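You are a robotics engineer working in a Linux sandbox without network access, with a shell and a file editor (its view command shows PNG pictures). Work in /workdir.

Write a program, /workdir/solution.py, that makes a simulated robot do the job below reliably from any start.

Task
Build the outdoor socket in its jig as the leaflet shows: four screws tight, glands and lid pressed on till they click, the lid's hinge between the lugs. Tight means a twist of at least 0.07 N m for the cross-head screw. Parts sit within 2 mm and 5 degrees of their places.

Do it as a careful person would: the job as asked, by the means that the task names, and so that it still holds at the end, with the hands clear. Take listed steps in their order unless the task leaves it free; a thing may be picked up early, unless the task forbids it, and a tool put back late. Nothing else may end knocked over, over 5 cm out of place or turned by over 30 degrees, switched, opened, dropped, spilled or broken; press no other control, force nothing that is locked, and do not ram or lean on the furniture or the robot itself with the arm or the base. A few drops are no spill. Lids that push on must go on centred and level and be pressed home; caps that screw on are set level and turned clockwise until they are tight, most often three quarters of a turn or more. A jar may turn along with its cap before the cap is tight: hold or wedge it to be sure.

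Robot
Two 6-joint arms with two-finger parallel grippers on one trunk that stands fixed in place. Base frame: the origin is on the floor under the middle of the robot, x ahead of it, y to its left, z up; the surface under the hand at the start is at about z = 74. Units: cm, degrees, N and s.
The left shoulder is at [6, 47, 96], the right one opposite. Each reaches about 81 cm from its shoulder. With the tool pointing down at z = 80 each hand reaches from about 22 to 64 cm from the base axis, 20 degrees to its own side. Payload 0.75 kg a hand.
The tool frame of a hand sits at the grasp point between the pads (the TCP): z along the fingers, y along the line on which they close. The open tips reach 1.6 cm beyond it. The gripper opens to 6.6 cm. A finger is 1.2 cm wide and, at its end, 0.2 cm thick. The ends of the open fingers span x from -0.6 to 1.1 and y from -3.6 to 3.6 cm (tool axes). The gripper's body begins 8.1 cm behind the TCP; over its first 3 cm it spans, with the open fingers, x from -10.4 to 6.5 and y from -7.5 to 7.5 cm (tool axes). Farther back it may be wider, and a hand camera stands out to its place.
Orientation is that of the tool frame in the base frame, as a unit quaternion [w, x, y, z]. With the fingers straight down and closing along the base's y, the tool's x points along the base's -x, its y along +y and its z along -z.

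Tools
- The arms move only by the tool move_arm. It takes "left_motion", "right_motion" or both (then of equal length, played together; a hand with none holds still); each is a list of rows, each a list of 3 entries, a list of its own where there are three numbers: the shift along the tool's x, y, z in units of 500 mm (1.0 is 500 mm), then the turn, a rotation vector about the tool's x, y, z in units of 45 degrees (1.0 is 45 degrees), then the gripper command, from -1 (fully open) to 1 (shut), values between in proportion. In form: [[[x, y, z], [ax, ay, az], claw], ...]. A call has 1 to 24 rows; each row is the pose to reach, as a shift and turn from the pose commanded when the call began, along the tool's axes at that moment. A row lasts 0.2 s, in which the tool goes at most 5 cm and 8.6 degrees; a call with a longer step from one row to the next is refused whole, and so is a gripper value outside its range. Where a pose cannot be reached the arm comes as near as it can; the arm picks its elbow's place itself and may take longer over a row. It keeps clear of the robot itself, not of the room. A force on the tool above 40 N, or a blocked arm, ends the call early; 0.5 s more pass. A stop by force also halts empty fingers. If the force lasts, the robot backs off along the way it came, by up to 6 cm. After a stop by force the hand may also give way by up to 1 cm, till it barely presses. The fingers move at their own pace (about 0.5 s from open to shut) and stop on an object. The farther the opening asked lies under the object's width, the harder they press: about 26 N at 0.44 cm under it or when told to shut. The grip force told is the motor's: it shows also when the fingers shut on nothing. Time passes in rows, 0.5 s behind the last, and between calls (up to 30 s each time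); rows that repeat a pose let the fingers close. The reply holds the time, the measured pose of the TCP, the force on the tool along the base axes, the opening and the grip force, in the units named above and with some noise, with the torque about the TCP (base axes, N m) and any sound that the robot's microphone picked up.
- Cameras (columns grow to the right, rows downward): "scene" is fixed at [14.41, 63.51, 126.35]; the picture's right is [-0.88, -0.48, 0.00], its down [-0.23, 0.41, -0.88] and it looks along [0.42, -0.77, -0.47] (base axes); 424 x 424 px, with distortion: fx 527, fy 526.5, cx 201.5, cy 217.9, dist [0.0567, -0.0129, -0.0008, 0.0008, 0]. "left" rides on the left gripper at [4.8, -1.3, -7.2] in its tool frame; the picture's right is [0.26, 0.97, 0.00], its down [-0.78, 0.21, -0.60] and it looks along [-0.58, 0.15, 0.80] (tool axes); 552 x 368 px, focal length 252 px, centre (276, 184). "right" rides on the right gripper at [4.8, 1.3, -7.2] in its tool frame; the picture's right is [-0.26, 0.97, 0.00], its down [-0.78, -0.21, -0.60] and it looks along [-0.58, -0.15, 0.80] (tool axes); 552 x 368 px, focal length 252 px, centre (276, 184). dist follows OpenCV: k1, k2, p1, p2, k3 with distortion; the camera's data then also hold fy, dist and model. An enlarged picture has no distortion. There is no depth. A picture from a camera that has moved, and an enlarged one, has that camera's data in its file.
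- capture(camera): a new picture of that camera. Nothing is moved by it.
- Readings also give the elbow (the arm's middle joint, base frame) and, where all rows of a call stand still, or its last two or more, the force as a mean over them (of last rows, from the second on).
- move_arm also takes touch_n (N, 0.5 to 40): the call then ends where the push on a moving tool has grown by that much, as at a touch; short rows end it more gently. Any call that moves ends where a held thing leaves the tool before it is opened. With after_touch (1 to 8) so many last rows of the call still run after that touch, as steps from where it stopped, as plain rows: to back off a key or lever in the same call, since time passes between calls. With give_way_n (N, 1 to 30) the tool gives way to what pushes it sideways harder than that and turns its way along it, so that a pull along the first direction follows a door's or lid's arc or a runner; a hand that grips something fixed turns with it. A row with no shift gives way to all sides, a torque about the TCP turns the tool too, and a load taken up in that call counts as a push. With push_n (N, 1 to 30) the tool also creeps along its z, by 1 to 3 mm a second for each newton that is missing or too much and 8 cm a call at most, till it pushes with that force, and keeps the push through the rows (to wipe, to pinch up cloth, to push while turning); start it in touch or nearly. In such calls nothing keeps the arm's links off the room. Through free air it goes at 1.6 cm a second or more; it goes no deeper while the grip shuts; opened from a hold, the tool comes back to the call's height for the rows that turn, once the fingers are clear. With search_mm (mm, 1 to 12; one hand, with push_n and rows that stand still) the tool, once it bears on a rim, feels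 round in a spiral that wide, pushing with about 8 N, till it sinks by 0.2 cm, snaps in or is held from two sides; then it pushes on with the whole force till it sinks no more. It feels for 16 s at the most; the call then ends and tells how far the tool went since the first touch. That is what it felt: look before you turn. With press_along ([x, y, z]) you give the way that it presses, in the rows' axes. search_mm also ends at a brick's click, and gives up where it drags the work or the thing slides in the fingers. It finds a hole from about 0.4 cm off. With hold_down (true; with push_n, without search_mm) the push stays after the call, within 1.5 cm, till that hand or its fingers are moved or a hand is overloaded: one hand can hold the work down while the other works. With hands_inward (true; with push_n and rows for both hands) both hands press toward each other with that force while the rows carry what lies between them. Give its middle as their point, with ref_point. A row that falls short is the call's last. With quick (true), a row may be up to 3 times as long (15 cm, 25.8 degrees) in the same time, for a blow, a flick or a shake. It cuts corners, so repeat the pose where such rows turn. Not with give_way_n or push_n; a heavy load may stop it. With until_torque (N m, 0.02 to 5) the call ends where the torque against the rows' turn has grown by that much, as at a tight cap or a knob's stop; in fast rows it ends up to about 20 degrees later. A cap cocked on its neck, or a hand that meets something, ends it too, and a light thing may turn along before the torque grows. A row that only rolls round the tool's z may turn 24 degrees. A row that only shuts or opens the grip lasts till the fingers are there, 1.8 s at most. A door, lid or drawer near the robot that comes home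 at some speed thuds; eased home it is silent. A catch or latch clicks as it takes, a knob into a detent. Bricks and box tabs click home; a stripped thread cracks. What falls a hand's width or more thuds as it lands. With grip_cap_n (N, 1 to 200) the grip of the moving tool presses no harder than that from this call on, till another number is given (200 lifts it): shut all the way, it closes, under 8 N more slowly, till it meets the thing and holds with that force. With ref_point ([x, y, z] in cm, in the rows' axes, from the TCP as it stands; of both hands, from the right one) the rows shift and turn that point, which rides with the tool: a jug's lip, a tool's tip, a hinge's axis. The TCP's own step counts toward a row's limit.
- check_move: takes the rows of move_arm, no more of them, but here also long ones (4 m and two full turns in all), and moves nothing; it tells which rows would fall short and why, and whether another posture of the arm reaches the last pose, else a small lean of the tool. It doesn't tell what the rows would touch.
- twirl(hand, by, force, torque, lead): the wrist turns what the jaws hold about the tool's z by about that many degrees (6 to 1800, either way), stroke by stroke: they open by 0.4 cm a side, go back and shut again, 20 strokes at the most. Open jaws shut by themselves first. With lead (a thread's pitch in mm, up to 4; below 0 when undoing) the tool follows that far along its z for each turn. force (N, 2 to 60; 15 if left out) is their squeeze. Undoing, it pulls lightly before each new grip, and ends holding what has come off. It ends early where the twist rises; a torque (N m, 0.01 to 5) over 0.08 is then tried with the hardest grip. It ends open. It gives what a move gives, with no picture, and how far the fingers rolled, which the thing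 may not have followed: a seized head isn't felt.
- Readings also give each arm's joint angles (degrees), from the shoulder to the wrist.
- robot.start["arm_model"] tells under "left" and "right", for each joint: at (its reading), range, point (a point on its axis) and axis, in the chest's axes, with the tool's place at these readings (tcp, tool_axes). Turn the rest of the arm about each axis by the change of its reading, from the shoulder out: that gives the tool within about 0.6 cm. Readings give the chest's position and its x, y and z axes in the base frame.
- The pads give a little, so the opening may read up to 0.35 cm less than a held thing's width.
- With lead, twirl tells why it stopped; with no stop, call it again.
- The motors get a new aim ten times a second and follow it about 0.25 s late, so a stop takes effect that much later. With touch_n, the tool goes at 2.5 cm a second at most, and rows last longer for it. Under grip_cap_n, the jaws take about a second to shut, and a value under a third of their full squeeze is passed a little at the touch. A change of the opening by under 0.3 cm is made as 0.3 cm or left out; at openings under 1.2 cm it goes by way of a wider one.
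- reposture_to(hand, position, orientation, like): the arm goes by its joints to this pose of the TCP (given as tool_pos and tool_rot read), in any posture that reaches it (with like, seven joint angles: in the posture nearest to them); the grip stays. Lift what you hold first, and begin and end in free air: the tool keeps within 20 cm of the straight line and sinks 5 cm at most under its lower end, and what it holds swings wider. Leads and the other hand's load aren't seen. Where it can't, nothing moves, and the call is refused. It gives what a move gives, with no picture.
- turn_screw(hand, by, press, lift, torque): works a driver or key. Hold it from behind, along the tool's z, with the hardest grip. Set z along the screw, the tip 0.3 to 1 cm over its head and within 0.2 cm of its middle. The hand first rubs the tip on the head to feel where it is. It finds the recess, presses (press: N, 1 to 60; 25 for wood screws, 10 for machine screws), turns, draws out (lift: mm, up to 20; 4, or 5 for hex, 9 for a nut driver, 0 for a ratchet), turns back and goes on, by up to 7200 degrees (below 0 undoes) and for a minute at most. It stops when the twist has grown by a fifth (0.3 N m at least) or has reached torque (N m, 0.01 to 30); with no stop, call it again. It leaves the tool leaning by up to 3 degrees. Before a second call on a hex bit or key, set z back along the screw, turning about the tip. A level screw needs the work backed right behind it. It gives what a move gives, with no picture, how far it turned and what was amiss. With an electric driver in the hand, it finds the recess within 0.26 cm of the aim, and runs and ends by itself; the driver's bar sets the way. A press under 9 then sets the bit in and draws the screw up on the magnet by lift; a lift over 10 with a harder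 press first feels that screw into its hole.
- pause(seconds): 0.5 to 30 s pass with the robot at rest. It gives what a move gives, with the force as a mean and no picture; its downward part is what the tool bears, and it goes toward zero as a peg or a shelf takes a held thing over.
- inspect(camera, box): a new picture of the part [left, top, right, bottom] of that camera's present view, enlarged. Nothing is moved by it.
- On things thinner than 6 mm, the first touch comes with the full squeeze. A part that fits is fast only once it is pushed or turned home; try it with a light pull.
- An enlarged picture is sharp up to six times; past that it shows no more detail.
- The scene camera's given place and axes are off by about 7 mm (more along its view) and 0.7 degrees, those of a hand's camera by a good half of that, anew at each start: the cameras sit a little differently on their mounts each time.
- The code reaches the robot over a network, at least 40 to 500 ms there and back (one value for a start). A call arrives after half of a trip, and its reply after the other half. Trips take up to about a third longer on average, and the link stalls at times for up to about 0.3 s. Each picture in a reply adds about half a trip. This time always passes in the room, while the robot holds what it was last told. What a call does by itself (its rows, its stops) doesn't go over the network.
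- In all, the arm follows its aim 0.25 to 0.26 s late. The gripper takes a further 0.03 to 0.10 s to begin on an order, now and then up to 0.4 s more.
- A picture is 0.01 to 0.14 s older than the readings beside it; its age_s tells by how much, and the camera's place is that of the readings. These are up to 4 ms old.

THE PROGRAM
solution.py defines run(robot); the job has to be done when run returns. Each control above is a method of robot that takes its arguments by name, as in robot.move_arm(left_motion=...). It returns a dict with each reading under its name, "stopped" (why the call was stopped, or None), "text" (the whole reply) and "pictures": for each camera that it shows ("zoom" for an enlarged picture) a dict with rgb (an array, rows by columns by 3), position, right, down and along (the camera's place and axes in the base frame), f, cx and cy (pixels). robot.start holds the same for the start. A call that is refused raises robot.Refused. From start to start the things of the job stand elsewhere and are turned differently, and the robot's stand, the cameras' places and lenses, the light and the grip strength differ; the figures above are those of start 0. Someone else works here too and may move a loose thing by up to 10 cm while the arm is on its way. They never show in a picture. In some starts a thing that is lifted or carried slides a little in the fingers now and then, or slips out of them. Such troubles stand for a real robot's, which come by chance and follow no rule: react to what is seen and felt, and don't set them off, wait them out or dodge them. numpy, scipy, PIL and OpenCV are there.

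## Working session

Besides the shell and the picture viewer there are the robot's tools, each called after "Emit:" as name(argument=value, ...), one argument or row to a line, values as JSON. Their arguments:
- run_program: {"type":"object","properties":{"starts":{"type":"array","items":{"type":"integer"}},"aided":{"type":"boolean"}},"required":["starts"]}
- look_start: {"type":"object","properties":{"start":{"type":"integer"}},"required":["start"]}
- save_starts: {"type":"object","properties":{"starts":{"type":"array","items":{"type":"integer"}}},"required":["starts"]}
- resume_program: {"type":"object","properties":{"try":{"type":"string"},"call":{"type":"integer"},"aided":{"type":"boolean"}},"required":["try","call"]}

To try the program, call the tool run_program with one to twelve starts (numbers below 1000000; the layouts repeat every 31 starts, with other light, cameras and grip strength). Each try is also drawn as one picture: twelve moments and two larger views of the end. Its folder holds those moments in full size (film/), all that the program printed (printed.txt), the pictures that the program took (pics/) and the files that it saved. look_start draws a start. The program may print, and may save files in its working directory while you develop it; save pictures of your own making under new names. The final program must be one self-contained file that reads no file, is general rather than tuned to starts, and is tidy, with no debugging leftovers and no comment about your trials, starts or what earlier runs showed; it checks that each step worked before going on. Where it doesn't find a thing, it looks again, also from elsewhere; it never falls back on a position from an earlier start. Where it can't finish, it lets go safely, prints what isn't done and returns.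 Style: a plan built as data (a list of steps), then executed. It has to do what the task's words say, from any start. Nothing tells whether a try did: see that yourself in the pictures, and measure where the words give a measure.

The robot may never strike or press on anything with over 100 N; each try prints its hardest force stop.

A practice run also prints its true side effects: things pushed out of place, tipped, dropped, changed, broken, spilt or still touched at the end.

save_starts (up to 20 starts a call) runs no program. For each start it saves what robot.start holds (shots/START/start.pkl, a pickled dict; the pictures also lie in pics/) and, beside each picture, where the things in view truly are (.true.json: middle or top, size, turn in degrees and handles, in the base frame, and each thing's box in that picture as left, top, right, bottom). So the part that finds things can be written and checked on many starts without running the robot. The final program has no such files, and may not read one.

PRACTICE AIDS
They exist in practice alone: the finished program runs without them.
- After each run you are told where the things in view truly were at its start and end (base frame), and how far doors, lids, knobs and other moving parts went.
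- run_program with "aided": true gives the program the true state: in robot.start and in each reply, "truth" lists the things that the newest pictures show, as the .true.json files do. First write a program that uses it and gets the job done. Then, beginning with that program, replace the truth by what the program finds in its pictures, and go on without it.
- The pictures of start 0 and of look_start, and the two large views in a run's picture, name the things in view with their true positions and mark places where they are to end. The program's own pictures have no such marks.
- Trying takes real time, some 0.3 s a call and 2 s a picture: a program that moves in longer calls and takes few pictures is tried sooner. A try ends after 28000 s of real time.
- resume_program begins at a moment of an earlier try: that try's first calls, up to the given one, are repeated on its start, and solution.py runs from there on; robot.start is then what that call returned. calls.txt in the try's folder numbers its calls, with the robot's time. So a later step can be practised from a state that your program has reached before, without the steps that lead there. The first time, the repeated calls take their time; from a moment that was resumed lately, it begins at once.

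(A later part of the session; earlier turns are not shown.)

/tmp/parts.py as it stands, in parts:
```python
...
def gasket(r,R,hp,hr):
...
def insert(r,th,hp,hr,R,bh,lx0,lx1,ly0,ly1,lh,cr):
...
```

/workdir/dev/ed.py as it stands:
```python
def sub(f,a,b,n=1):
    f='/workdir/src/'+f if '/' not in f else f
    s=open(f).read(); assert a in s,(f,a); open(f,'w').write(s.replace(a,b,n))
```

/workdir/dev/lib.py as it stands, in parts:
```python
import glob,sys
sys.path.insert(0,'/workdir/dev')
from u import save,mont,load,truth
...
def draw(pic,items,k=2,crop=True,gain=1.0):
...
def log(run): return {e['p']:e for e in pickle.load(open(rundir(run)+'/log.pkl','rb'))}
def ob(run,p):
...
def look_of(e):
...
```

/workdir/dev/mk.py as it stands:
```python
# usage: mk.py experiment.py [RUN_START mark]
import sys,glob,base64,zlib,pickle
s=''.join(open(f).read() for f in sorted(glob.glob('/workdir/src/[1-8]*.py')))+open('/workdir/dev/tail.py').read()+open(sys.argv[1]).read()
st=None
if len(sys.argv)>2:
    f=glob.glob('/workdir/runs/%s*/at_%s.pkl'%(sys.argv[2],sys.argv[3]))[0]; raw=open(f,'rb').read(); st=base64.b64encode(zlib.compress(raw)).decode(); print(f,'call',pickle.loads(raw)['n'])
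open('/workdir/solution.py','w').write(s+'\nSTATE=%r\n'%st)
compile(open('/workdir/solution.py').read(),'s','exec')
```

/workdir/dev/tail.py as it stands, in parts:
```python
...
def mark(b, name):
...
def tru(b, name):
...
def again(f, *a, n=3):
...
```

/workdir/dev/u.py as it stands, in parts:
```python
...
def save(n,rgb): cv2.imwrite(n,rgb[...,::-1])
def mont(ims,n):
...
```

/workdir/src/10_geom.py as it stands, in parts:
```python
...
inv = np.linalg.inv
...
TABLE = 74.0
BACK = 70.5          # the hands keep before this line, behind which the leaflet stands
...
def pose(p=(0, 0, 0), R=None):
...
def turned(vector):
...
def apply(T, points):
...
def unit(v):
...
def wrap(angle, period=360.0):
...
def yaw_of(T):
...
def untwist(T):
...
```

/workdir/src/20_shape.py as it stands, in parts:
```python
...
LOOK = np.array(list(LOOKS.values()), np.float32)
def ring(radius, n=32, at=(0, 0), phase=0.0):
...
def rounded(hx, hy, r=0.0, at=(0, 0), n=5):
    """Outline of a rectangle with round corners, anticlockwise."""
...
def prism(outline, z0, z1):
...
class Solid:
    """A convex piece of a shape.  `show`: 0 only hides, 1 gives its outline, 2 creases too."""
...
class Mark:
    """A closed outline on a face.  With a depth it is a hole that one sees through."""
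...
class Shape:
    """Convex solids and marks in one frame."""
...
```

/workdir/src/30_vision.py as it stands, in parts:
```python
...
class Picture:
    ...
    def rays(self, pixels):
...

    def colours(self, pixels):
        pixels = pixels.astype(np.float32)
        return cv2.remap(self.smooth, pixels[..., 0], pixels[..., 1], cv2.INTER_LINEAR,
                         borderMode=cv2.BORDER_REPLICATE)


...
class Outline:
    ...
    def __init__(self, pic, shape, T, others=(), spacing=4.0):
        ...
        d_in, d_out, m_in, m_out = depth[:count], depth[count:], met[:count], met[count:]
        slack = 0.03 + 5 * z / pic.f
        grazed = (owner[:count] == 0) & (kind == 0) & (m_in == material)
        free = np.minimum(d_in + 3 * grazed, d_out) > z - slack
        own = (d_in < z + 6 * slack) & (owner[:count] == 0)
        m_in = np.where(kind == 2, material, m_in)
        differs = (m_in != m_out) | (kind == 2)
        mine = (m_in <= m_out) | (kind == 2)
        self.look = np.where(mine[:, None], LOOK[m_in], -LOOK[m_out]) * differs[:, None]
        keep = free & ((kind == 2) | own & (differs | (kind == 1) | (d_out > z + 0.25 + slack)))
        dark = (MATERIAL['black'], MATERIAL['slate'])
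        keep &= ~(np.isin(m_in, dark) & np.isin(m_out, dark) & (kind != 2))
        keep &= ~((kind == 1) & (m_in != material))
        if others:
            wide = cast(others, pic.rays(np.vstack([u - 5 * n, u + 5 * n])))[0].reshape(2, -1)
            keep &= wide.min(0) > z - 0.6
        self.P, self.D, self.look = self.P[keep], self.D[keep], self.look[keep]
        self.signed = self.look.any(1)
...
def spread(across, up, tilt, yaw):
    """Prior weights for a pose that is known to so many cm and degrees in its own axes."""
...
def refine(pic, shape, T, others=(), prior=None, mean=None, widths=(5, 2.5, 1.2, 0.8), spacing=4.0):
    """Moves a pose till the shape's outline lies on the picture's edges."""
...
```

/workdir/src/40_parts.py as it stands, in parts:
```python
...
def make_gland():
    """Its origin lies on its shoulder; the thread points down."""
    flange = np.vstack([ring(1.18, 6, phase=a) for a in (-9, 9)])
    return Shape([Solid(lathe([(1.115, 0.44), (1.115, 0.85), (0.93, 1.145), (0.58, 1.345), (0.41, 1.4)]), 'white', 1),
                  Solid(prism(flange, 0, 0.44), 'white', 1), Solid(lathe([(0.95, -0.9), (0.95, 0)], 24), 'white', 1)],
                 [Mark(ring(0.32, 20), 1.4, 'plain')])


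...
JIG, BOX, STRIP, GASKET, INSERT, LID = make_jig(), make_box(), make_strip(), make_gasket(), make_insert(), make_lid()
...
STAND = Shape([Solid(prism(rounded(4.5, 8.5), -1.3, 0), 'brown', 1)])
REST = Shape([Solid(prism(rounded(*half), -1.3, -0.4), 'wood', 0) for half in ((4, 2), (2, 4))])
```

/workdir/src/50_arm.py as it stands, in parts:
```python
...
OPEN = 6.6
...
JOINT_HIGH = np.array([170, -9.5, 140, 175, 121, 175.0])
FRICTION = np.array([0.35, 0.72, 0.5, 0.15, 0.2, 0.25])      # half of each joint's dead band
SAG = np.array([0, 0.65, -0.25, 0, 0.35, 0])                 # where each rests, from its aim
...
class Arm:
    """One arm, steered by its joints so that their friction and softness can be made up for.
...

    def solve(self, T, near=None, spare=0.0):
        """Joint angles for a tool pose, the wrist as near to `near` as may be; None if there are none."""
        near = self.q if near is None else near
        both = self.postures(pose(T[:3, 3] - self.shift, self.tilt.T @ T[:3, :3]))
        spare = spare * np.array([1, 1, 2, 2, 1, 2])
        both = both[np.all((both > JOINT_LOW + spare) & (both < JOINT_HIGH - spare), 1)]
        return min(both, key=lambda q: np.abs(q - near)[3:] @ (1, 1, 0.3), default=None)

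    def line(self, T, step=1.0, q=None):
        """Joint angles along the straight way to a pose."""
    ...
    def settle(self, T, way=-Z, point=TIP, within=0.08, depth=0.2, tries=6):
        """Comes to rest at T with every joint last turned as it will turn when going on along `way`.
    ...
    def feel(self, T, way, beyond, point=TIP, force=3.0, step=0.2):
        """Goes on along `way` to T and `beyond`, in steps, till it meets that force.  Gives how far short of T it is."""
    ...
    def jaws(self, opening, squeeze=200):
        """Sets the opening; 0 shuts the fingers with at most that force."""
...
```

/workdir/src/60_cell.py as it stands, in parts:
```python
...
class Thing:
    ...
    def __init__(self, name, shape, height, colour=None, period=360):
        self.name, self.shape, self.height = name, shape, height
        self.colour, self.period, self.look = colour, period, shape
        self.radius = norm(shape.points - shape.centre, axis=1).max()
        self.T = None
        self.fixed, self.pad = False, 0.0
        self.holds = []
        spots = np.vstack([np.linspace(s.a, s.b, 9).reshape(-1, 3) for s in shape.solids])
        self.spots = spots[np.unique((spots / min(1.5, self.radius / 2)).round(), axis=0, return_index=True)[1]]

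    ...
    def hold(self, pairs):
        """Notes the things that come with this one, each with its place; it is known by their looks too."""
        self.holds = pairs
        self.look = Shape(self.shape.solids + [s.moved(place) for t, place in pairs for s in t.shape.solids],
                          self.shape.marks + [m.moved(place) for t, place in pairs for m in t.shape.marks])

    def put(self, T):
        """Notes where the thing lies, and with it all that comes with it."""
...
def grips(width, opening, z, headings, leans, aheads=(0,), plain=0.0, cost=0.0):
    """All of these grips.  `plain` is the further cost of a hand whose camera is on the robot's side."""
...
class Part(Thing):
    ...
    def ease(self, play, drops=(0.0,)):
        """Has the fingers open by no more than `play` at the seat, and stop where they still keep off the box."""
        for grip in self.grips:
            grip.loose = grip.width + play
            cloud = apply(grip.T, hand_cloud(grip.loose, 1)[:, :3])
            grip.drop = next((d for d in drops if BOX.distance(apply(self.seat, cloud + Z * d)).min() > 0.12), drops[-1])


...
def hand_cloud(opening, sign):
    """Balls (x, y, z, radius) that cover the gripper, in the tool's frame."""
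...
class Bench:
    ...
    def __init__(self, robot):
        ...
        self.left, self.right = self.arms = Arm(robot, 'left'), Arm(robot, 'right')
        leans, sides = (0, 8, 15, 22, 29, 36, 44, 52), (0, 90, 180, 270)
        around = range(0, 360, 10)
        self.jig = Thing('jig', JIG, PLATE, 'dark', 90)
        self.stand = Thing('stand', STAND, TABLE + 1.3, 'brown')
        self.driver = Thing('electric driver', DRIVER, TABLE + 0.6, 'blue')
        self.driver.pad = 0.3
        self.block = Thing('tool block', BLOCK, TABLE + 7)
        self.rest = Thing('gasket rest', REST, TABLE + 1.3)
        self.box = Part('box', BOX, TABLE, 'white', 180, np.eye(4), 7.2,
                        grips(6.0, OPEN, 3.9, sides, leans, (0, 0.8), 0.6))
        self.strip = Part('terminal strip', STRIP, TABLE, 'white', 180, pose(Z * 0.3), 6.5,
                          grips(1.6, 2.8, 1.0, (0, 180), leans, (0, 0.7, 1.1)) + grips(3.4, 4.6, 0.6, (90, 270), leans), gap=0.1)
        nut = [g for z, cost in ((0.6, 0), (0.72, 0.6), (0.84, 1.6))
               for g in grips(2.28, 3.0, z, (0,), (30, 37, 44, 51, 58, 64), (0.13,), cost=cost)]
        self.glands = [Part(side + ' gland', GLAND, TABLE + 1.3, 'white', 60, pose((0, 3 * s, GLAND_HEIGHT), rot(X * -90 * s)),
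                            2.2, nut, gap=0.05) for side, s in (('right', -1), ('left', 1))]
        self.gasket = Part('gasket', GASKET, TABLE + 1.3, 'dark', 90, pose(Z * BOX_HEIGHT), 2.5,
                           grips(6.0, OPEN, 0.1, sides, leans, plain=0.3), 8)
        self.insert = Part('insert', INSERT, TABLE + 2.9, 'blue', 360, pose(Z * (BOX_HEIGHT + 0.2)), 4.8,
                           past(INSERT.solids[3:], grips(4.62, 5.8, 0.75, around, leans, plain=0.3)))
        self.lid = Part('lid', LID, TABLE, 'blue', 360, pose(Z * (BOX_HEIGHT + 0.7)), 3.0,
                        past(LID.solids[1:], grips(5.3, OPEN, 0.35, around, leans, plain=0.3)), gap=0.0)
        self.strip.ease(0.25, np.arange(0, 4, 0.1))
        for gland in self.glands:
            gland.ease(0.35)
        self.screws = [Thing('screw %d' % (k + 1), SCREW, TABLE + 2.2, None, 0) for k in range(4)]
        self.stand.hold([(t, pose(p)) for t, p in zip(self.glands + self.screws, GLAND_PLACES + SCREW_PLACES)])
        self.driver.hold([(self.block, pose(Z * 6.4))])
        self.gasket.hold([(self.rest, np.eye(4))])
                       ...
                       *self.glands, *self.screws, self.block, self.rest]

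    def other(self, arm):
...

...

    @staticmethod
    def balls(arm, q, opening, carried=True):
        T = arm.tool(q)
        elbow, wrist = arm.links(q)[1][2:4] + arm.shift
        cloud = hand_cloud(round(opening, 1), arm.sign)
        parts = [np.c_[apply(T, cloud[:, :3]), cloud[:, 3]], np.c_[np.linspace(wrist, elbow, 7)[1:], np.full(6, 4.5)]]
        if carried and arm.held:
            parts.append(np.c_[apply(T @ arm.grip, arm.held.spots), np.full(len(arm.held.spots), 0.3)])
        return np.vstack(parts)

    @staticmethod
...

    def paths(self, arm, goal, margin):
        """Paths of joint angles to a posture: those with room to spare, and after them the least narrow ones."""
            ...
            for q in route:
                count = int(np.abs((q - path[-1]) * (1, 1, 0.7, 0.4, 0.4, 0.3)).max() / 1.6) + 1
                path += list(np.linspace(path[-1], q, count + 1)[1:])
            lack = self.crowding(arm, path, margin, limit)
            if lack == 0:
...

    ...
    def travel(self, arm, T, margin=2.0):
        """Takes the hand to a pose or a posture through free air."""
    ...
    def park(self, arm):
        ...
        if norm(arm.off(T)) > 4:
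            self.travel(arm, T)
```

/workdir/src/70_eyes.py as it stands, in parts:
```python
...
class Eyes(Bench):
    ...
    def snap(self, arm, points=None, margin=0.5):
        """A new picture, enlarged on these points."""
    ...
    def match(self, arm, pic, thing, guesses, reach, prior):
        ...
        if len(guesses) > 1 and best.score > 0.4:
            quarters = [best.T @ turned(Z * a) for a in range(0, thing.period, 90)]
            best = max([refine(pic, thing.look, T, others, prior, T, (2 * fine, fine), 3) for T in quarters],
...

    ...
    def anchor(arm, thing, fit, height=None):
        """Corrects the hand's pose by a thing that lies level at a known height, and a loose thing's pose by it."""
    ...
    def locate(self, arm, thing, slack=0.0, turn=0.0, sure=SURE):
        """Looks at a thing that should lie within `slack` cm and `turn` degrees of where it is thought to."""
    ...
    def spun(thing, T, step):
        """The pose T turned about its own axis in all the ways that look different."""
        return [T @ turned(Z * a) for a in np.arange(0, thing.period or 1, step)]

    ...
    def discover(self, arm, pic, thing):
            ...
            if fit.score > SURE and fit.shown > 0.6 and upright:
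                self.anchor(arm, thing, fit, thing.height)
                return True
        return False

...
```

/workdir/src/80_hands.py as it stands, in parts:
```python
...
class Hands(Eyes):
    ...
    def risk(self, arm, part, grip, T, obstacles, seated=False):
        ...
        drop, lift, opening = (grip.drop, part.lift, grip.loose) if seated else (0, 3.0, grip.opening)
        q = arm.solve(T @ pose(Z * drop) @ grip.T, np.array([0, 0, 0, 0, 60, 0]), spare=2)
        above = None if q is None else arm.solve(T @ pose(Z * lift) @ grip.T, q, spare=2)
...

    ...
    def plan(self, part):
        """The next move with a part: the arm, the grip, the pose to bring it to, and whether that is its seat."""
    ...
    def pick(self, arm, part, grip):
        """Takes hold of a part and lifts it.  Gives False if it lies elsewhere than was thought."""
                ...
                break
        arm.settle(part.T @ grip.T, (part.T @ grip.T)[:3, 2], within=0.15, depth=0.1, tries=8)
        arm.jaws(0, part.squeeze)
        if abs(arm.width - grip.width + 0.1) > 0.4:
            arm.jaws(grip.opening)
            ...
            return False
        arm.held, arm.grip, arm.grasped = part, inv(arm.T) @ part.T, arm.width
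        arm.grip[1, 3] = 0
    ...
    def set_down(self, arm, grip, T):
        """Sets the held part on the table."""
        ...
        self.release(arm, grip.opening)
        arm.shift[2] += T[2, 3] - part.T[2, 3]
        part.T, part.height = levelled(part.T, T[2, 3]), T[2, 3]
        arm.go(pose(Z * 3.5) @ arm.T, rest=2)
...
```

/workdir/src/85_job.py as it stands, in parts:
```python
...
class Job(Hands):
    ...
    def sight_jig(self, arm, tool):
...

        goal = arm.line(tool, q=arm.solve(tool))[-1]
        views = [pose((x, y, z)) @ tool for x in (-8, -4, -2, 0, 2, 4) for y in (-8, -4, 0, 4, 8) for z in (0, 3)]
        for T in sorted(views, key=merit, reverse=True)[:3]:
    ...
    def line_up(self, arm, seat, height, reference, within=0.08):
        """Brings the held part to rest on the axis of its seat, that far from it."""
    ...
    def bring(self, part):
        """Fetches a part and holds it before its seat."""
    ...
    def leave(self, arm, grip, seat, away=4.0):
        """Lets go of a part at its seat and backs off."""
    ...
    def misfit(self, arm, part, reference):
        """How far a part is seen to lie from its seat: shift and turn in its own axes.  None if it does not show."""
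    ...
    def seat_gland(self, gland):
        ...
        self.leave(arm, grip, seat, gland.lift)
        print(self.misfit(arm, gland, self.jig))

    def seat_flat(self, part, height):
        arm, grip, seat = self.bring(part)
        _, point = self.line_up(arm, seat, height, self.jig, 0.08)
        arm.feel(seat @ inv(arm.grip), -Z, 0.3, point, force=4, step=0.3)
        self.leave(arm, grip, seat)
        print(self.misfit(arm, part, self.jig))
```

View /tmp/a.png

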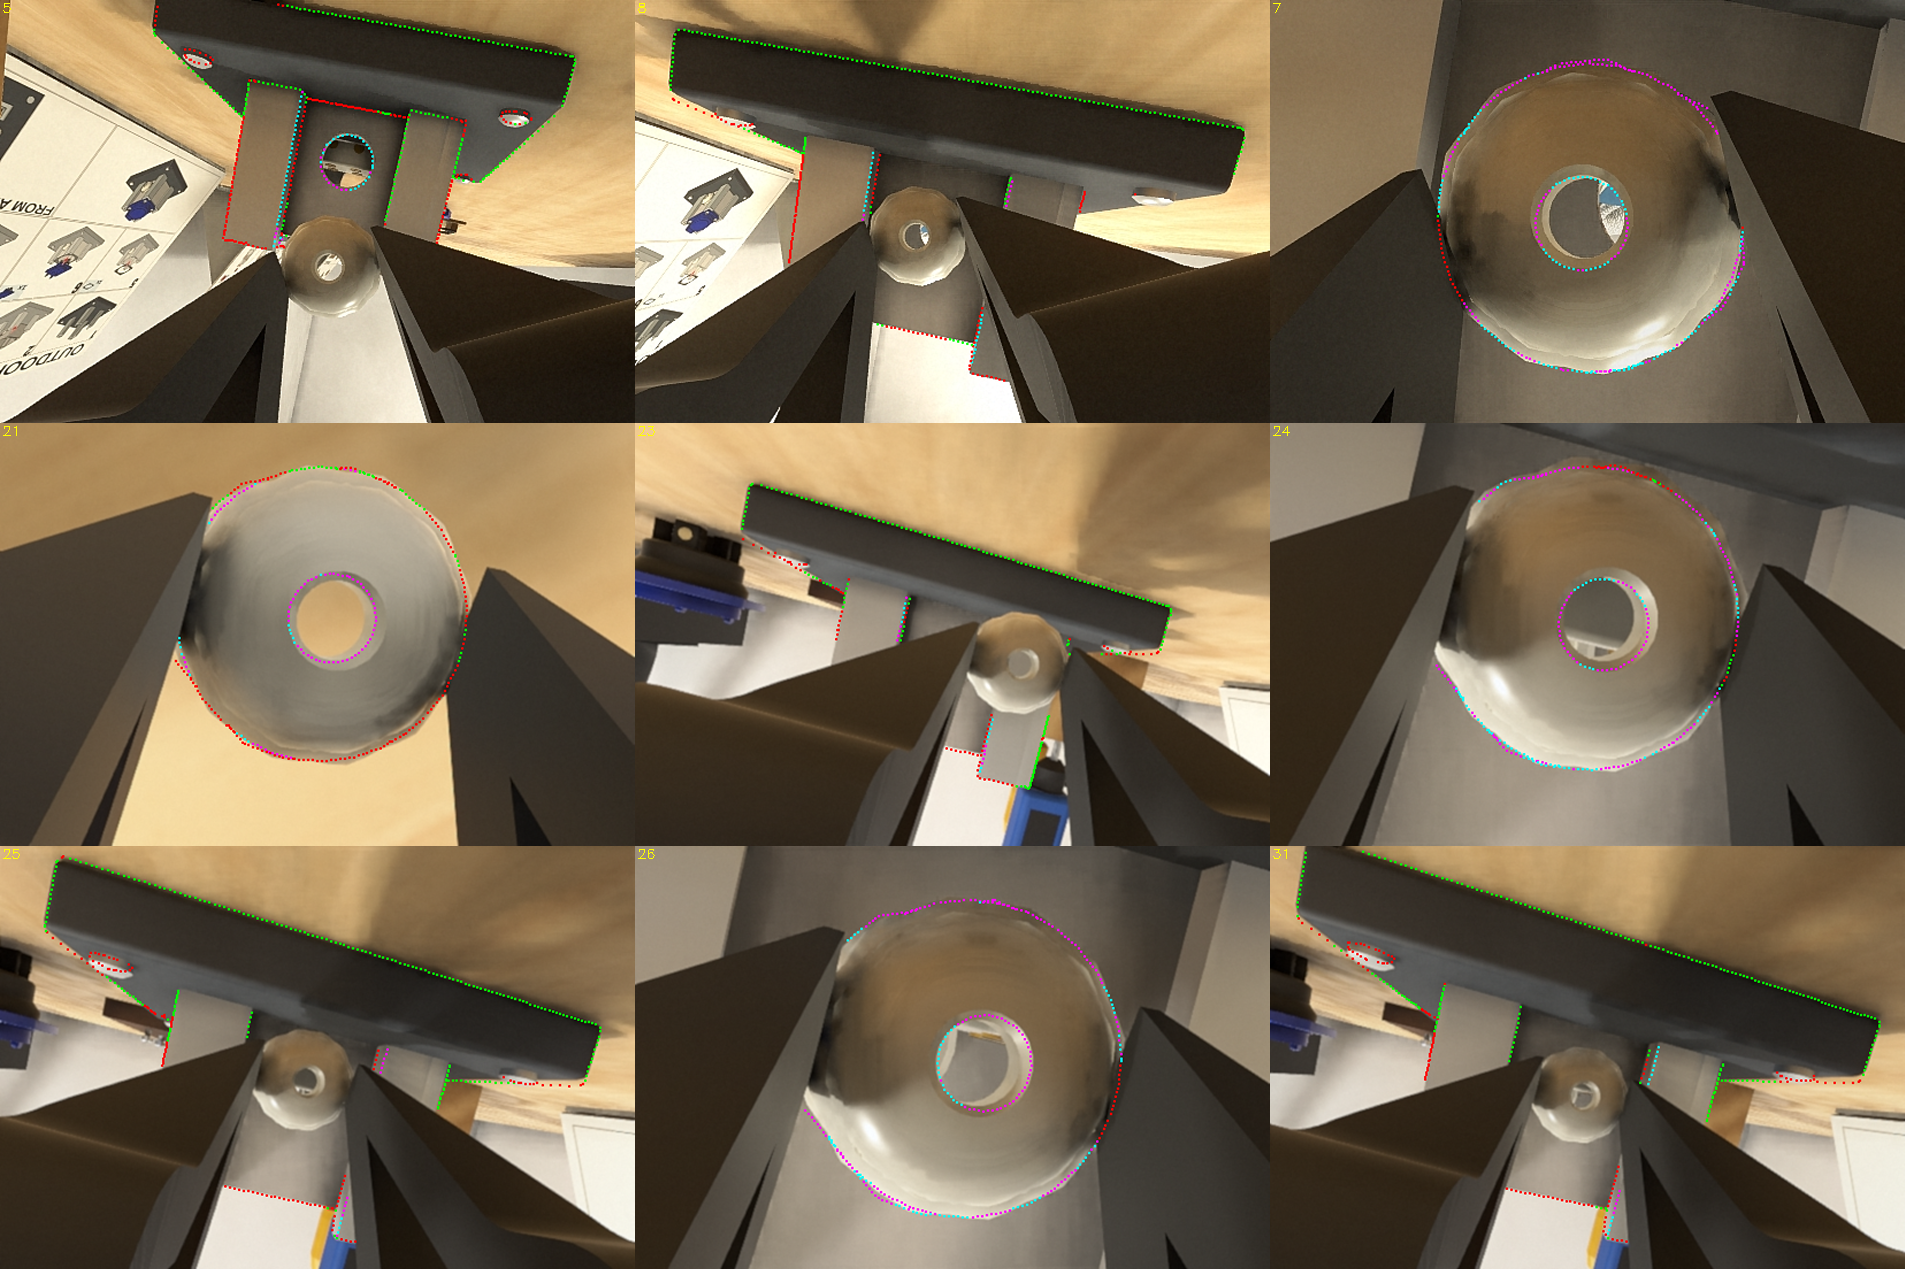

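```bash
cd /workdir; export OMP_NUM_THREADS=1 OPENBLAS_NUM_THREADS=1; cat > /tmp/p.py <<'E'
import sys; sys.path.insert(0,'/workdir/dev')
from ed import sub
f='src/30_vision.py'
sub(f,'''    def colours(self, pixels):''','''    def off_bench(self, pixels):
        """Which pixels show the room behind the bench, or its wood at so flat an angle that it glares."""
        d = unit(self.rays(pixels)) @ self.T[:3, :3].T
        far = self.T[0, 3] + d[:, 0] * (self.T[2, 3] - TABLE) / np.maximum(-d[:, 2], 0.01)
        return (d[:, 2] > -0.25) | (far > BACK)

    def colours(self, pixels):''')
sub(f,'''        self.look = np.where(mine[:, None], LOOK[m_in], -LOOK[m_out]) * differs[:, None]
''','''        known = differs & ~(np.isinf(d_out) & pic.off_bench(u) & (kind != 2))
        self.look = np.where(mine[:, None], LOOK[m_in], -LOOK[m_out]) * known[:, None]
''')
f='src/40_parts.py'
sub(f,"[Mark(ring(0.32, 20), 1.4, 'plain')])","[Mark(ring(0.32, 20), 1.4, 'plain', depth=depth) for depth in (0, 2.3)])")
sub(f,"REST = Shape([Solid(prism(rounded(*half), -1.3, -0.4), 'wood', 0) for half in ((4, 2), (2, 4))])",
"""REST = Shape([Solid(prism(rounded(4, 2), -1.3, -1.0), 'plain')] +
             [Solid(prism(rounded(0.4, 1.9, 0, (x, 0)), -1.0, 0), 'plain') for x in (-2.7, 2.7)])""")
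E
python3 /tmp/p.py; cat > /tmp/t.py <<'E'
import sys; sys.path.insert(0,'/workdir/dev')
from lib import *
for p in (5,6,8,10,11,23,25,28,31,32,7,9,21,24,26,29):
    e=log('028')[p]; o=ob('028',p); f=refine(o[0],look_of(e),o[1],o[2],e['prior'],None,(2,1.2) if e['name']=='jig' else (6,4,3.5),3); print(p,e['name'],round(e['score'],2),round(f.score,2),untwist(inv(e['T'])@f.T).round(2))
ims=[]
for p in (34,35,36):
    e=log('028')[p]; o=ob('028',p)
    for a in (0,90):
        T=o[1]@turned(Z*a); oth=o[2]+[(GASKET,o[1])]
        f=refine(o[0],REST,T,oth,spread(.1,.02,.1,1),None,(3,1.5),3); print(p,a,f.score,f.count,f.evidence,untwist(inv(T)@f.T))
        ims.append(draw(o[0],[(REST,f.T)]+oth,1,False))
save('/tmp/a.png',mont(ims,3))
E
python3 /tmp/t.py
```

```text
5 jig 0.49 0.58 [-0.   -0.01  0.   -0.05 -0.03  0.05]
6 jig 0.56 0.59 [-0.    0.01 -0.    0.02  0.01  0.02]
8 jig 0.62 0.75 [-0.01  0.   -0.   -0.02  0.01  0.03]
10 jig 0.62 0.76 [-0.    0.   -0.   -0.04 -0.   -0.01]
11 jig 0.54 0.71 [-0.01  0.01  0.01  0.11  0.02  0.08]
23 jig 0.66 0.65 [-0.01 -0.01 -0.    0.    0.05 -0.22]
25 jig 0.63 0.7 [-0.01  0.01 -0.01  0.18  0.08 -0.27]
28 jig 0.62 0.68 [-0.   -0.   -0.01  0.05  0.04 -0.13]
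31 jig 0.63 0.69 [-0.   -0.   -0.01  0.05  0.03 -0.07]
32 jig 0.52 0.62 [-0.   -0.    0.   -0.03  0.07 -0.08]
7 right gland 0.56 0.56 [-0.    0.01 -0.01  0.6   0.18  0.03]
9 right gland 0.6 0.64 [ 0.02 -0.01 -0.03 -0.78 -1.21 -0.26]
21 left gland 0.48 0.48 [ 0.03  0.01 -0.06  2.05 -2.43  0.46]
24 left gland 0.52 0.52 [-0.    0.01 -0.01  1.16  0.24 -0.49]
26 left gland 0.49 0.53 [-0.01  0.02 -0.02  0.73  0.55 -0.12]
29 left gland 0.5 0.53 [ 0.    0.04  0.07  1.52  0.74 -0.01]
34 0 0.031582356964397644 93 -29.642614914628094 [-0.112  0.014 -0.    -0.002  0.001 -0.289]
34 90 0.5233707971309964 113 19.59090007580259 [ 0.016  0.011  0.008  0.003  0.021 -0.062]
35 0 0.020342174887615222 134 -44.174148565059554 [-0.132  0.036 -0.    -0.     0.002 -0.22 ]
35 90 0.5313380068727028 171 31.00879917523214 [-0.     0.013  0.008 -0.004  0.045 -0.007]
36 0 0.02313482823684714 156 -50.99096679505185 [-0.169  0.101 -0.     0.002  0.003 -0.01 ]
36 90 0.5824403051531847 152 35.33092638328405 [-0.003  0.023  0.003  0.001  0.032 -0.117]
```

View /tmp/a.png

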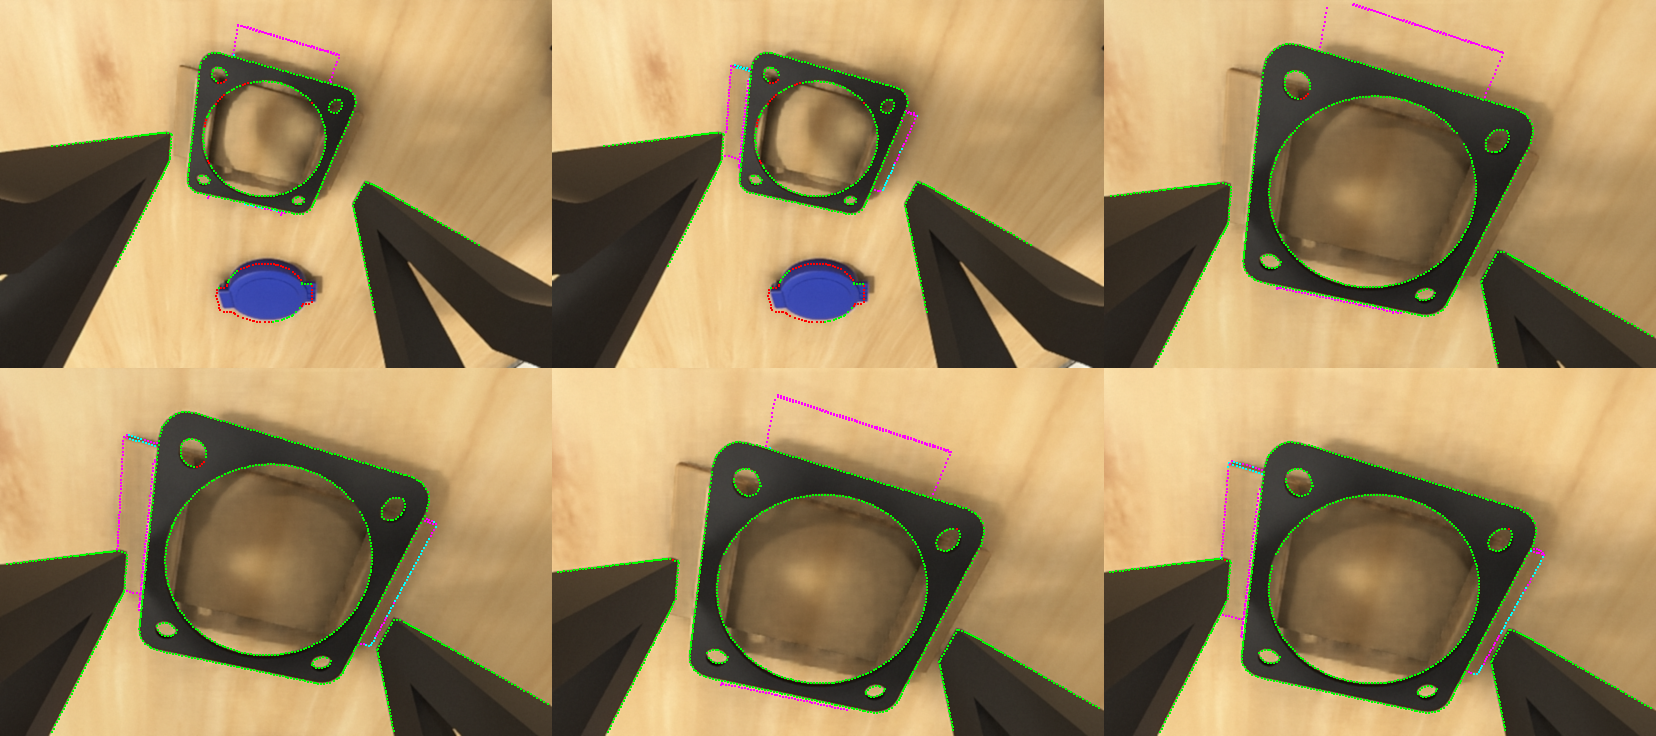

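```bash
cd /workdir; export OMP_NUM_THREADS=1 OPENBLAS_NUM_THREADS=1; cat > /tmp/p.py <<'E'
import sys; sys.path.insert(0,'/workdir/dev')
from ed import sub
f='src/50_arm.py'
sub(f,'''    def solve(self, T, near=None, spare=0.0):
        """Joint angles for a tool pose, the wrist as near to `near` as may be; None if there are none."""
        near = self.q if near is None else near
''','''    def solve(self, T, near=EASY, spare=0.0):
        """Joint angles for a tool pose, the wrist as near to `near` as may be; None if there are none."""
''')
sub(f,"FRICTION = np","EASY = np.array([0, -60, 60, 0, 60, 0.0])\nFRICTION = np")
f='src/60_cell.py'
sub(f,'''        self.colour, self.period, self.look = colour, period, shape
''','''        self.colour, self.period = colour, period
''')
sub(f,'''        self.holds = []
''','''        self.hold([])
''')
sub(f,'''        self.holds = pairs
        self.look = Shape(''','''        self.holds, self.cycle = pairs, max([self.period] + [t.period for t, _ in pairs])
        self.look = Shape(''')
sub(f,'''            cloud = apply(grip.T, hand_cloud(grip.loose, 1)[:, :3])
''','''            cloud = apply(grip.T, np.vstack([hand_cloud(w, 1)[:, :3] for w in (grip.width, grip.loose)]))
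''')
sub(f,"TABLE + 1.3)\n        self.box","TABLE + 1.3, None, 180)\n        self.rest.pad = 0.15\n        self.box")
sub(f,"grips(6.0, OPEN, 0.1, sides, leans, plain=0.3), 8)","grips(6.0, OPEN, -0.15, sides, leans, plain=0.3), 8)")
sub(f,"        for gland in self.glands:\n","        self.gasket.ease(0.6, np.arange(0.2, 1, 0.05))\n        for gland in self.glands:\n")
sub(f,'''                count = int(np.abs((q - path[-1]) * (1, 1, 0.7, 0.4, 0.4, 0.3)).max() / 1.6) + 1
                path += list(np.linspace(path[-1], q, count + 1)[1:])
''','''                path += self.leg(path[-1], q)
''')
sub(f,'''    def paths(self, arm, goal, margin):''','''    @staticmethod
    def leg(start, end):
        """Joint angles from one posture to another.  The forearm does not roll while the wrist is nearly straight."""
        count = int(np.abs((end - start) * (1, 1, 0.7, 0.4, 0.4, 0.3)).max() / 1.6) + 1
        path = np.linspace(start, end, count + 1)[1:]
        share = np.cumsum(np.clip(np.abs(path[:, 4]) - 12, 0.01, 12))
        path[:, 3::2] = start[3::2] + np.outer(share / share[-1], (end - start)[3::2])
        return list(path)

    def paths(self, arm, goal, margin):''')
f='src/70_eyes.py'
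sub(f,"range(0, thing.period, 90)","range(0, thing.cycle, 90)")
sub(f,"np.arange(0, thing.period or 1, step)","np.arange(0, thing.cycle or 1, step)")
f='src/80_hands.py'
sub(f,"@ grip.T, np.array([0, 0, 0, 0, 60, 0]), spare=2)","@ grip.T, spare=2)")
sub(f,'''        arm.settle(part.T @ grip.T, (part.T @ grip.T)[:3, 2], within=0.15, depth=0.1, tries=8)
        arm.jaws(0, part.squeeze)
''','''        goal = part.T @ grip.T
        rise = TABLE + 0.15 - apply(goal, hand_cloud(grip.opening, arm.sign)[:, :3])[:, 2].min()
        if rise > 0.15:
            arm.settle(pose(Z * (rise + 0.15)) @ goal, within=0.15, depth=0.15)
            arm.feel(pose(Z * (rise - 0.15)) @ goal, -Z, 0.6, step=0.12)
        else:
            arm.settle(goal, goal[:3, 2], within=0.15, depth=0.1, tries=8)
        tool = arm.T
        arm.jaws(0, part.squeeze)
''')
sub(f,"part, inv(arm.T) @ part.T, arm.width","part, inv(tool) @ part.T, arm.width")
sub(f,"        arm.shift[2] += T[2, 3] - part.T[2, 3]\n","")
f='src/85_job.py'
sub(f,'''        goal = arm.line(tool, q=arm.solve(tool))[-1]
''','''        goal = arm.line(tool, q=arm.solve(tool))[-1]
''')
sub(f,'''            self.travel(arm, T)
            if self.locate(arm, self.jig, sure=0.55):''','''            self.travel(arm, arm.solve(T, goal))
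            if self.locate(arm, self.jig, sure=0.5):''')
sub(f,'''        print(self.misfit(arm, gland, self.jig))
''','')
sub(f,'''    def seat_flat(self, part, height):
        arm, grip, seat = self.bring(part)
        _, point = self.line_up(arm, seat, height, self.jig, 0.08)
        arm.feel(seat @ inv(arm.grip), -Z, 0.3, point, force=4, step=0.3)
        self.leave(arm, grip, seat)
        print(self.misfit(arm, part, self.jig))
''','''    def seat_gasket(self):
        arm, grip, seat = self.bring(self.gasket)
        self.line_up(arm, seat, 1.3, self.jig, 0.12)
        self.line_up(arm, seat, grip.drop, self.jig, 0.06)
        self.leave(arm, grip, seat)
        print(self.misfit(arm, self.gasket, self.jig))
        self.jig.hold(self.jig.holds + [(self.gasket, inv(self.jig.T) @ seat)])

    def seat_insert(self):
        arm, grip, seat = self.bring(self.insert)
        self.line_up(arm, seat, 3.5, self.jig, 0.2)
        _, point = self.line_up(arm, seat, 0.7, self.jig, 0.05)
        arm.feel(seat @ inv(arm.grip), -Z, 0.3, point, force=4)
        self.leave(arm, grip, seat)
        print(self.misfit(arm, self.insert, self.jig))
        self.jig.hold(self.jig.holds + [(self.insert, inv(self.jig.T) @ seat)])
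''')
E
python3 /tmp/p.py; cat > dev/e4.py <<'E'
def experiment(b):
    b.gasket.put(b.gasket.T@turned(Z*-90*round(yaw_of(b.gasket.T)/90)))
    again(b.seat_gasket); tru(b,'gasket'); mark(b,'gasket')
    again(b.seat_insert); tru(b,'insert'); mark(b,'insert')
E
python3 dev/mk.py dev/e4.py 028 gland1
```

```text
/workdir/runs/028_start18/at_gland1.pkl call 259
```

Emit:
resume_program(
  try="028_start18",
  call=259,
  aided=true,
)

```text
start 18: the program ran to its end; ended at 522 s after 50 calls; force stops 0; side effects: none; picture: runs/029_start18/film.png
truly, at the start (base frame, cm): large socket box middle [41.2, 9.0, 76.5], turned 131.0 degrees; terminal strip middle [38.4, -3.5, 74.7], turned 76.0 degrees; large gasket middle [44.5, 32.6, 75.4], turned -95.0 degrees; large socket insert middle [36.5, -11.1, 76.2], turned 169.0 degrees; large cable gland middle [45.9, -25.0, 75.5], turned 96.0 degrees; large cable gland middle [46.6, -32.2, 75.5], turned 96.0 degrees; cross-head screw middle [41.6, -23.6, 75.2], turned 96.0 degrees; cross-head screw middle [41.9, -27.2, 75.2], turned 96.0 degrees; large socket lid middle [46.6, 22.0, 74.6], turned 105.0 degrees; electric cross screwdriver middle [60.5, -20.8, 89.9], turned -88.0 degrees; way bar (green end pushed in: it drives in; red: o middle [60.0, -20.8, 84.8], slid to 0.5 (shut -0.5, open 0.5); screw stand middle [44.3, -28.9, 74.6], turned -84.0 degrees; cross screwdriver middle [60.8, -29.1, 84.1], turned -88.0 degrees; electric cross screwdriver shaft middle [60.5, -20.8, 79.5], turned to -0.0 degrees (shut 0.0, open 360.0); tool block middle [60.7, -25.0, 77.5], turned -88.0 degrees; gasket rest middle [44.5, 32.6, 74.6], turned -95.0 degrees
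truly, at the end (base frame, cm): large socket box middle [50.4, -5.0, 77.9], turned 90.0 degrees; large gasket middle [44.2, 32.3, 75.4], turned -95.0 degrees; large socket insert middle [36.5, -11.1, 76.2], turned 169.0 degrees; large cable gland middle [50.5, -1.8, 77.3], turned 180.0 degrees; cross-head screw middle [42.7, -34.2, 75.2], turned 96.0 degrees; large socket lid middle [46.6, 22.0, 74.6], turned 105.0 degrees; gasket rest middle [44.3, 32.5, 74.6], turned -95.0 degrees; spring clip middle [45.4, 43.4, 77.7], turned -90.0 degrees; terminal cover middle [55.9, 39.5, 75.0], turned -90.0 degrees; spring clip middle [45.4, 47.8, 77.7], turned -90.0 degrees; peg strip middle [45.4, 50.0, 75.1], turned -90.0 degrees; terminal block middle [55.9, 47.5, 74.7], turned -90.0 degrees; pillar thumb nut middle [45.4, 52.2, 76.7], turned 90.0 degrees; pillar thumb nut middle [45.4, 56.6, 76.7], turned 90.0 degrees; spot driver middle [56.4, 56.5, 75.8], turned -90.0 degrees; driver rest middle [56.4, 56.5, 74.5], turned -90.0 degrees
truly, parts that move: way bar (green end pushed in: it drives in; red: o slides from -5 (shut) to 5 (open) mm: 5 at the start, 5 to 5 on the way, 5 at the end; electric cross screwdriver shaft turns from 0 (shut) to 360 (open) degrees: -0 at the start, -0 to -0 on the way, -0 at the end
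 0., -1.]), False)
[260] jaws (6.6, 6.6)
  [264 p1] l sees gasket 0.89 n531 reach 3.2 d [-0.28 -0.36 -0.22] [-1.6 -0.6 83.2]
[264] pick (False, 6.6, None)
[264] plan ('gasket', 'left', 0, array([ 0.  ,  0.  , -0.15]), 'F', array([29.,  3.]), 75, array([ 0.,  0., -1.]), False)
[265] jaws (6.6, 6.6)
  [268 p2] l sees gasket 0.88 n604 reach 1.9 d [0.   0.06 0.01] [-0.4  0.7 82. ]
[268] pick (False, 6.6, None)
[268] plan ('gasket', 'left', 0, array([ 0.  ,  0.  , -0.15]), 'F', array([29., -3.]), -15, array([ 0.,  0., -1.]), False)
[269] jaws (6.6, 6.6)
  [272 p3] l sees gasket 0.88 n655 reach 1.8 d [-0.05 -0.05  0.02] [ 0.6 -0.1 -0.1]
  [274 p4] l sees gasket 0.92 n815 reach 0.4 d [0.04 0.04 0.03] [0.2 0.1 0.1]
  [276 p5] l sees gasket 0.92 n837 reach 0.2 d [-0.01 -0.02 -0.03] [ 0.  0. -0.]
[277] settle (array([-0.05, -0.12, -0.05]), array([-0.39, -0.14, -0.07]))
[279] jaws (0, 3.12)
[280] jaws (6.6, 6.6)
[281] pick (False, 6.6, None)
[281] plan ('gasket', 'left', 0, array([ 0.  ,  0.  , -0.15]), 'F', array([29.,  3.]), 75, array([ 0.,  0., -1.]), False)
[282] jaws (6.6, 6.6)
  [285 p6] l sees gasket 0.88 n717 reach 1.2 d [-0.15 -0.21 -0.03] [-0.  -0.2 -0.5]
  [287 p7] l sees gasket 0.90 n812 reach 0.4 d [0.05 0.03 0.05] [0.1 0.3 0.1]
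[289] settle (array([-0.02, -0.03,  0.09]), array([0.23, 0.22, 0.14]))
[291] jaws (0, 3.12)
[292] jaws (6.6, 6.6)
[293] pick (False, 6.6, None)
[293] plan ('gasket', 'left', 0, array([ 0.  ,  0.  , -0.15]), 'F', array([29.,  3.]), 75, array([ 0.,  0., -1.]), False)
[294] jaws (6.6, 6.6)
  [297 p8] l sees gasket 0.89 n664 reach 1.3 d [-0.15 -0.14 -0.07] [-0.1 -0.1 82. ]
[297] pick (False, 6.6, None)
[297] plan ('gasket', 'left', 0, array([ 0.  ,  0.  , -0.15]), 'F', array([29.,  3.]), 75, array([ 0.,  0., -1.]), False)
[298] jaws (6.6, 6.6)
  [301 p9] l sees gasket 0.89 n610 reach 1.8 d [-0.01 -0.02  0.02] [-0.1 -0.3 81.8]
[301] pick (False, 6.6, None)
[301] plan ('gasket', 'left', 0, array([-0.  ,  0.  , -0.15]), 'F', array([29.,  3.]), 75, array([ 0.,  0., -1.]), False)
[302] jaws (6.6, 6.6)
  [305 p10] l sees gasket 0.88 n605 reach 1.8 d [-0.02  0.05 -0.01] [ 0.2  0.2 82.2]
[305] pick (False, 6.6, None)
[305] plan ('gasket', 'left', 0, array([-0.  ,  0.  , -0.15]), 'F', array([29.,  3.]), 75, array([ 0.,  0., -1.]), False)
[306] jaws (6.6, 6.6)
  [309 p11] l sees gasket 0.86 n611 reach 1.8 d [ 0.06 -0.02 -0.  ] [-1.1  0.6 81.9]
[309] pick (False, 6.6, None)
TROUBLE could not get hold of the gasket
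MARK end call 309 clock 521.3
```

```bash
cd /workdir; export OMP_NUM_THREADS=1 OPENBLAS_NUM_THREADS=1; cat > /tmp/t.py <<'E'
import sys; sys.path.insert(0,'/workdir/dev')
from lib import *
for p in (1,2,3,6,8,9,10):
    e=log('029')[p]; o=ob('029',p); sh=look_of(e)
    print(p,'guess',round(yaw_of(e['guesses'][1])),'fit',round(yaw_of(e['cam']@e['T'])),[(round(f.evidence),f.count) for f in (refine(o[0],sh,o[1]@turned(Z*a),o[2],e['prior'],None,(2.4,1.2),3) for a in (0,90,180,270))])
E
python3 /tmp/t.py; python3 dev/v.py 029 3 1 1 2 3 6 8 9
```

```text
1 guess -5 fit 86 [(222, 528), (219, 532), (225, 526), (217, 532)]
2 guess 86 fit 176 [(257, 602), (196, 646), (258, 604), (194, 646)]
3 guess 176 fit 176 [(268, 655), (242, 608), (268, 653), (244, 607)]
6 guess 176 fit 176 [(278, 718), (273, 673), (277, 720), (274, 676)]
8 guess 176 fit -94 [(266, 663), (240, 708), (267, 662), (242, 709)]
9 guess -94 fit -4 [(252, 608), (228, 653), (252, 606), (229, 654)]
10 guess -4 fit 86 [(240, 603), (219, 652), (239, 603), (219, 653)]
```

View /tmp/a.png

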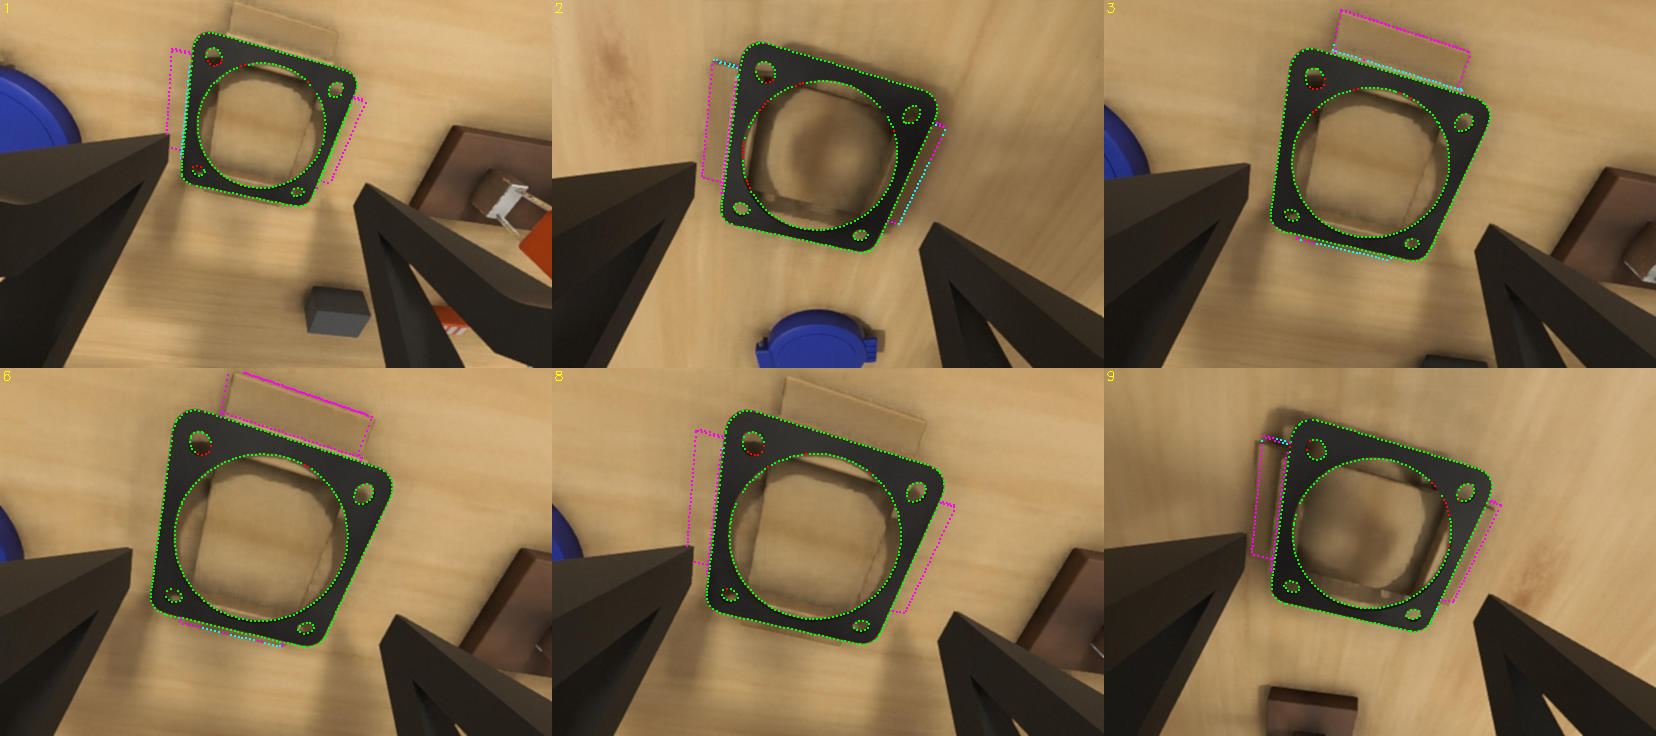

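```bash
cd /workdir; export OMP_NUM_THREADS=1 OPENBLAS_NUM_THREADS=1; cat > /tmp/p.py <<'E'
import sys; sys.path.insert(0,'/workdir/dev')
from ed import sub
f='src/60_cell.py'
sub(f,"self.holds, self.cycle = pairs, max([self.period] + [t.period for t, _ in pairs])","self.holds = pairs")
sub(f,"TABLE + 1.3, None, 180)","TABLE + 1.3)")
f='src/70_eyes.py'
sub(f,"range(0, thing.cycle, 90)","range(0, thing.period, 90)")
sub(f,"np.arange(0, thing.cycle or 1, step)","np.arange(0, thing.period or 1, step)")
sub(f,'''                self.anchor(arm, thing, fit, thing.height)
''','''                fit.T = fit.T @ turned(Z * (wrap(yaw_of(seen), thing.period) - yaw_of(seen)))
                self.anchor(arm, thing, fit, thing.height)
''')
f='src/40_parts.py'
sub(f,"-1.3, -1.0), 'plain')]","-1.3, -1.0), 'wood', 0)]")
sub(f,"-1.0, 0), 'plain')","-1.0, 0), 'wood', 0)")
E
python3 /tmp/p.py; cat > dev/e5.py <<'E'
def experiment(b):
    b.gasket.put(b.gasket.T@turned(Z*-90*round(yaw_of(b.gasket.T)/90)))
    arm,grip,goal,last=b.plan(b.gasket)
    J=Arm.jaws
    def jaws(self,o,sq=200):
        if o: return J(self,o,sq)
        for w in (6.0,5.6,5.2,4.8):
            J(self,w,8); print(w,self.width,b.robot.pause(seconds=0.5)['left_finger_force']); b.snap(arm)
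        J(self,5.6,8)
    Arm.jaws=jaws
    b.pick(arm,b.gasket,grip); tru(b,'gasket')
    b.snap(arm)
    b.set_down(arm,grip,goal); tru(b,'gasket'); mark(b,'relay')
E
python3 dev/mk.py dev/e5.py 028 gland1
```

```text
/workdir/runs/028_start18/at_gland1.pkl call 259
```

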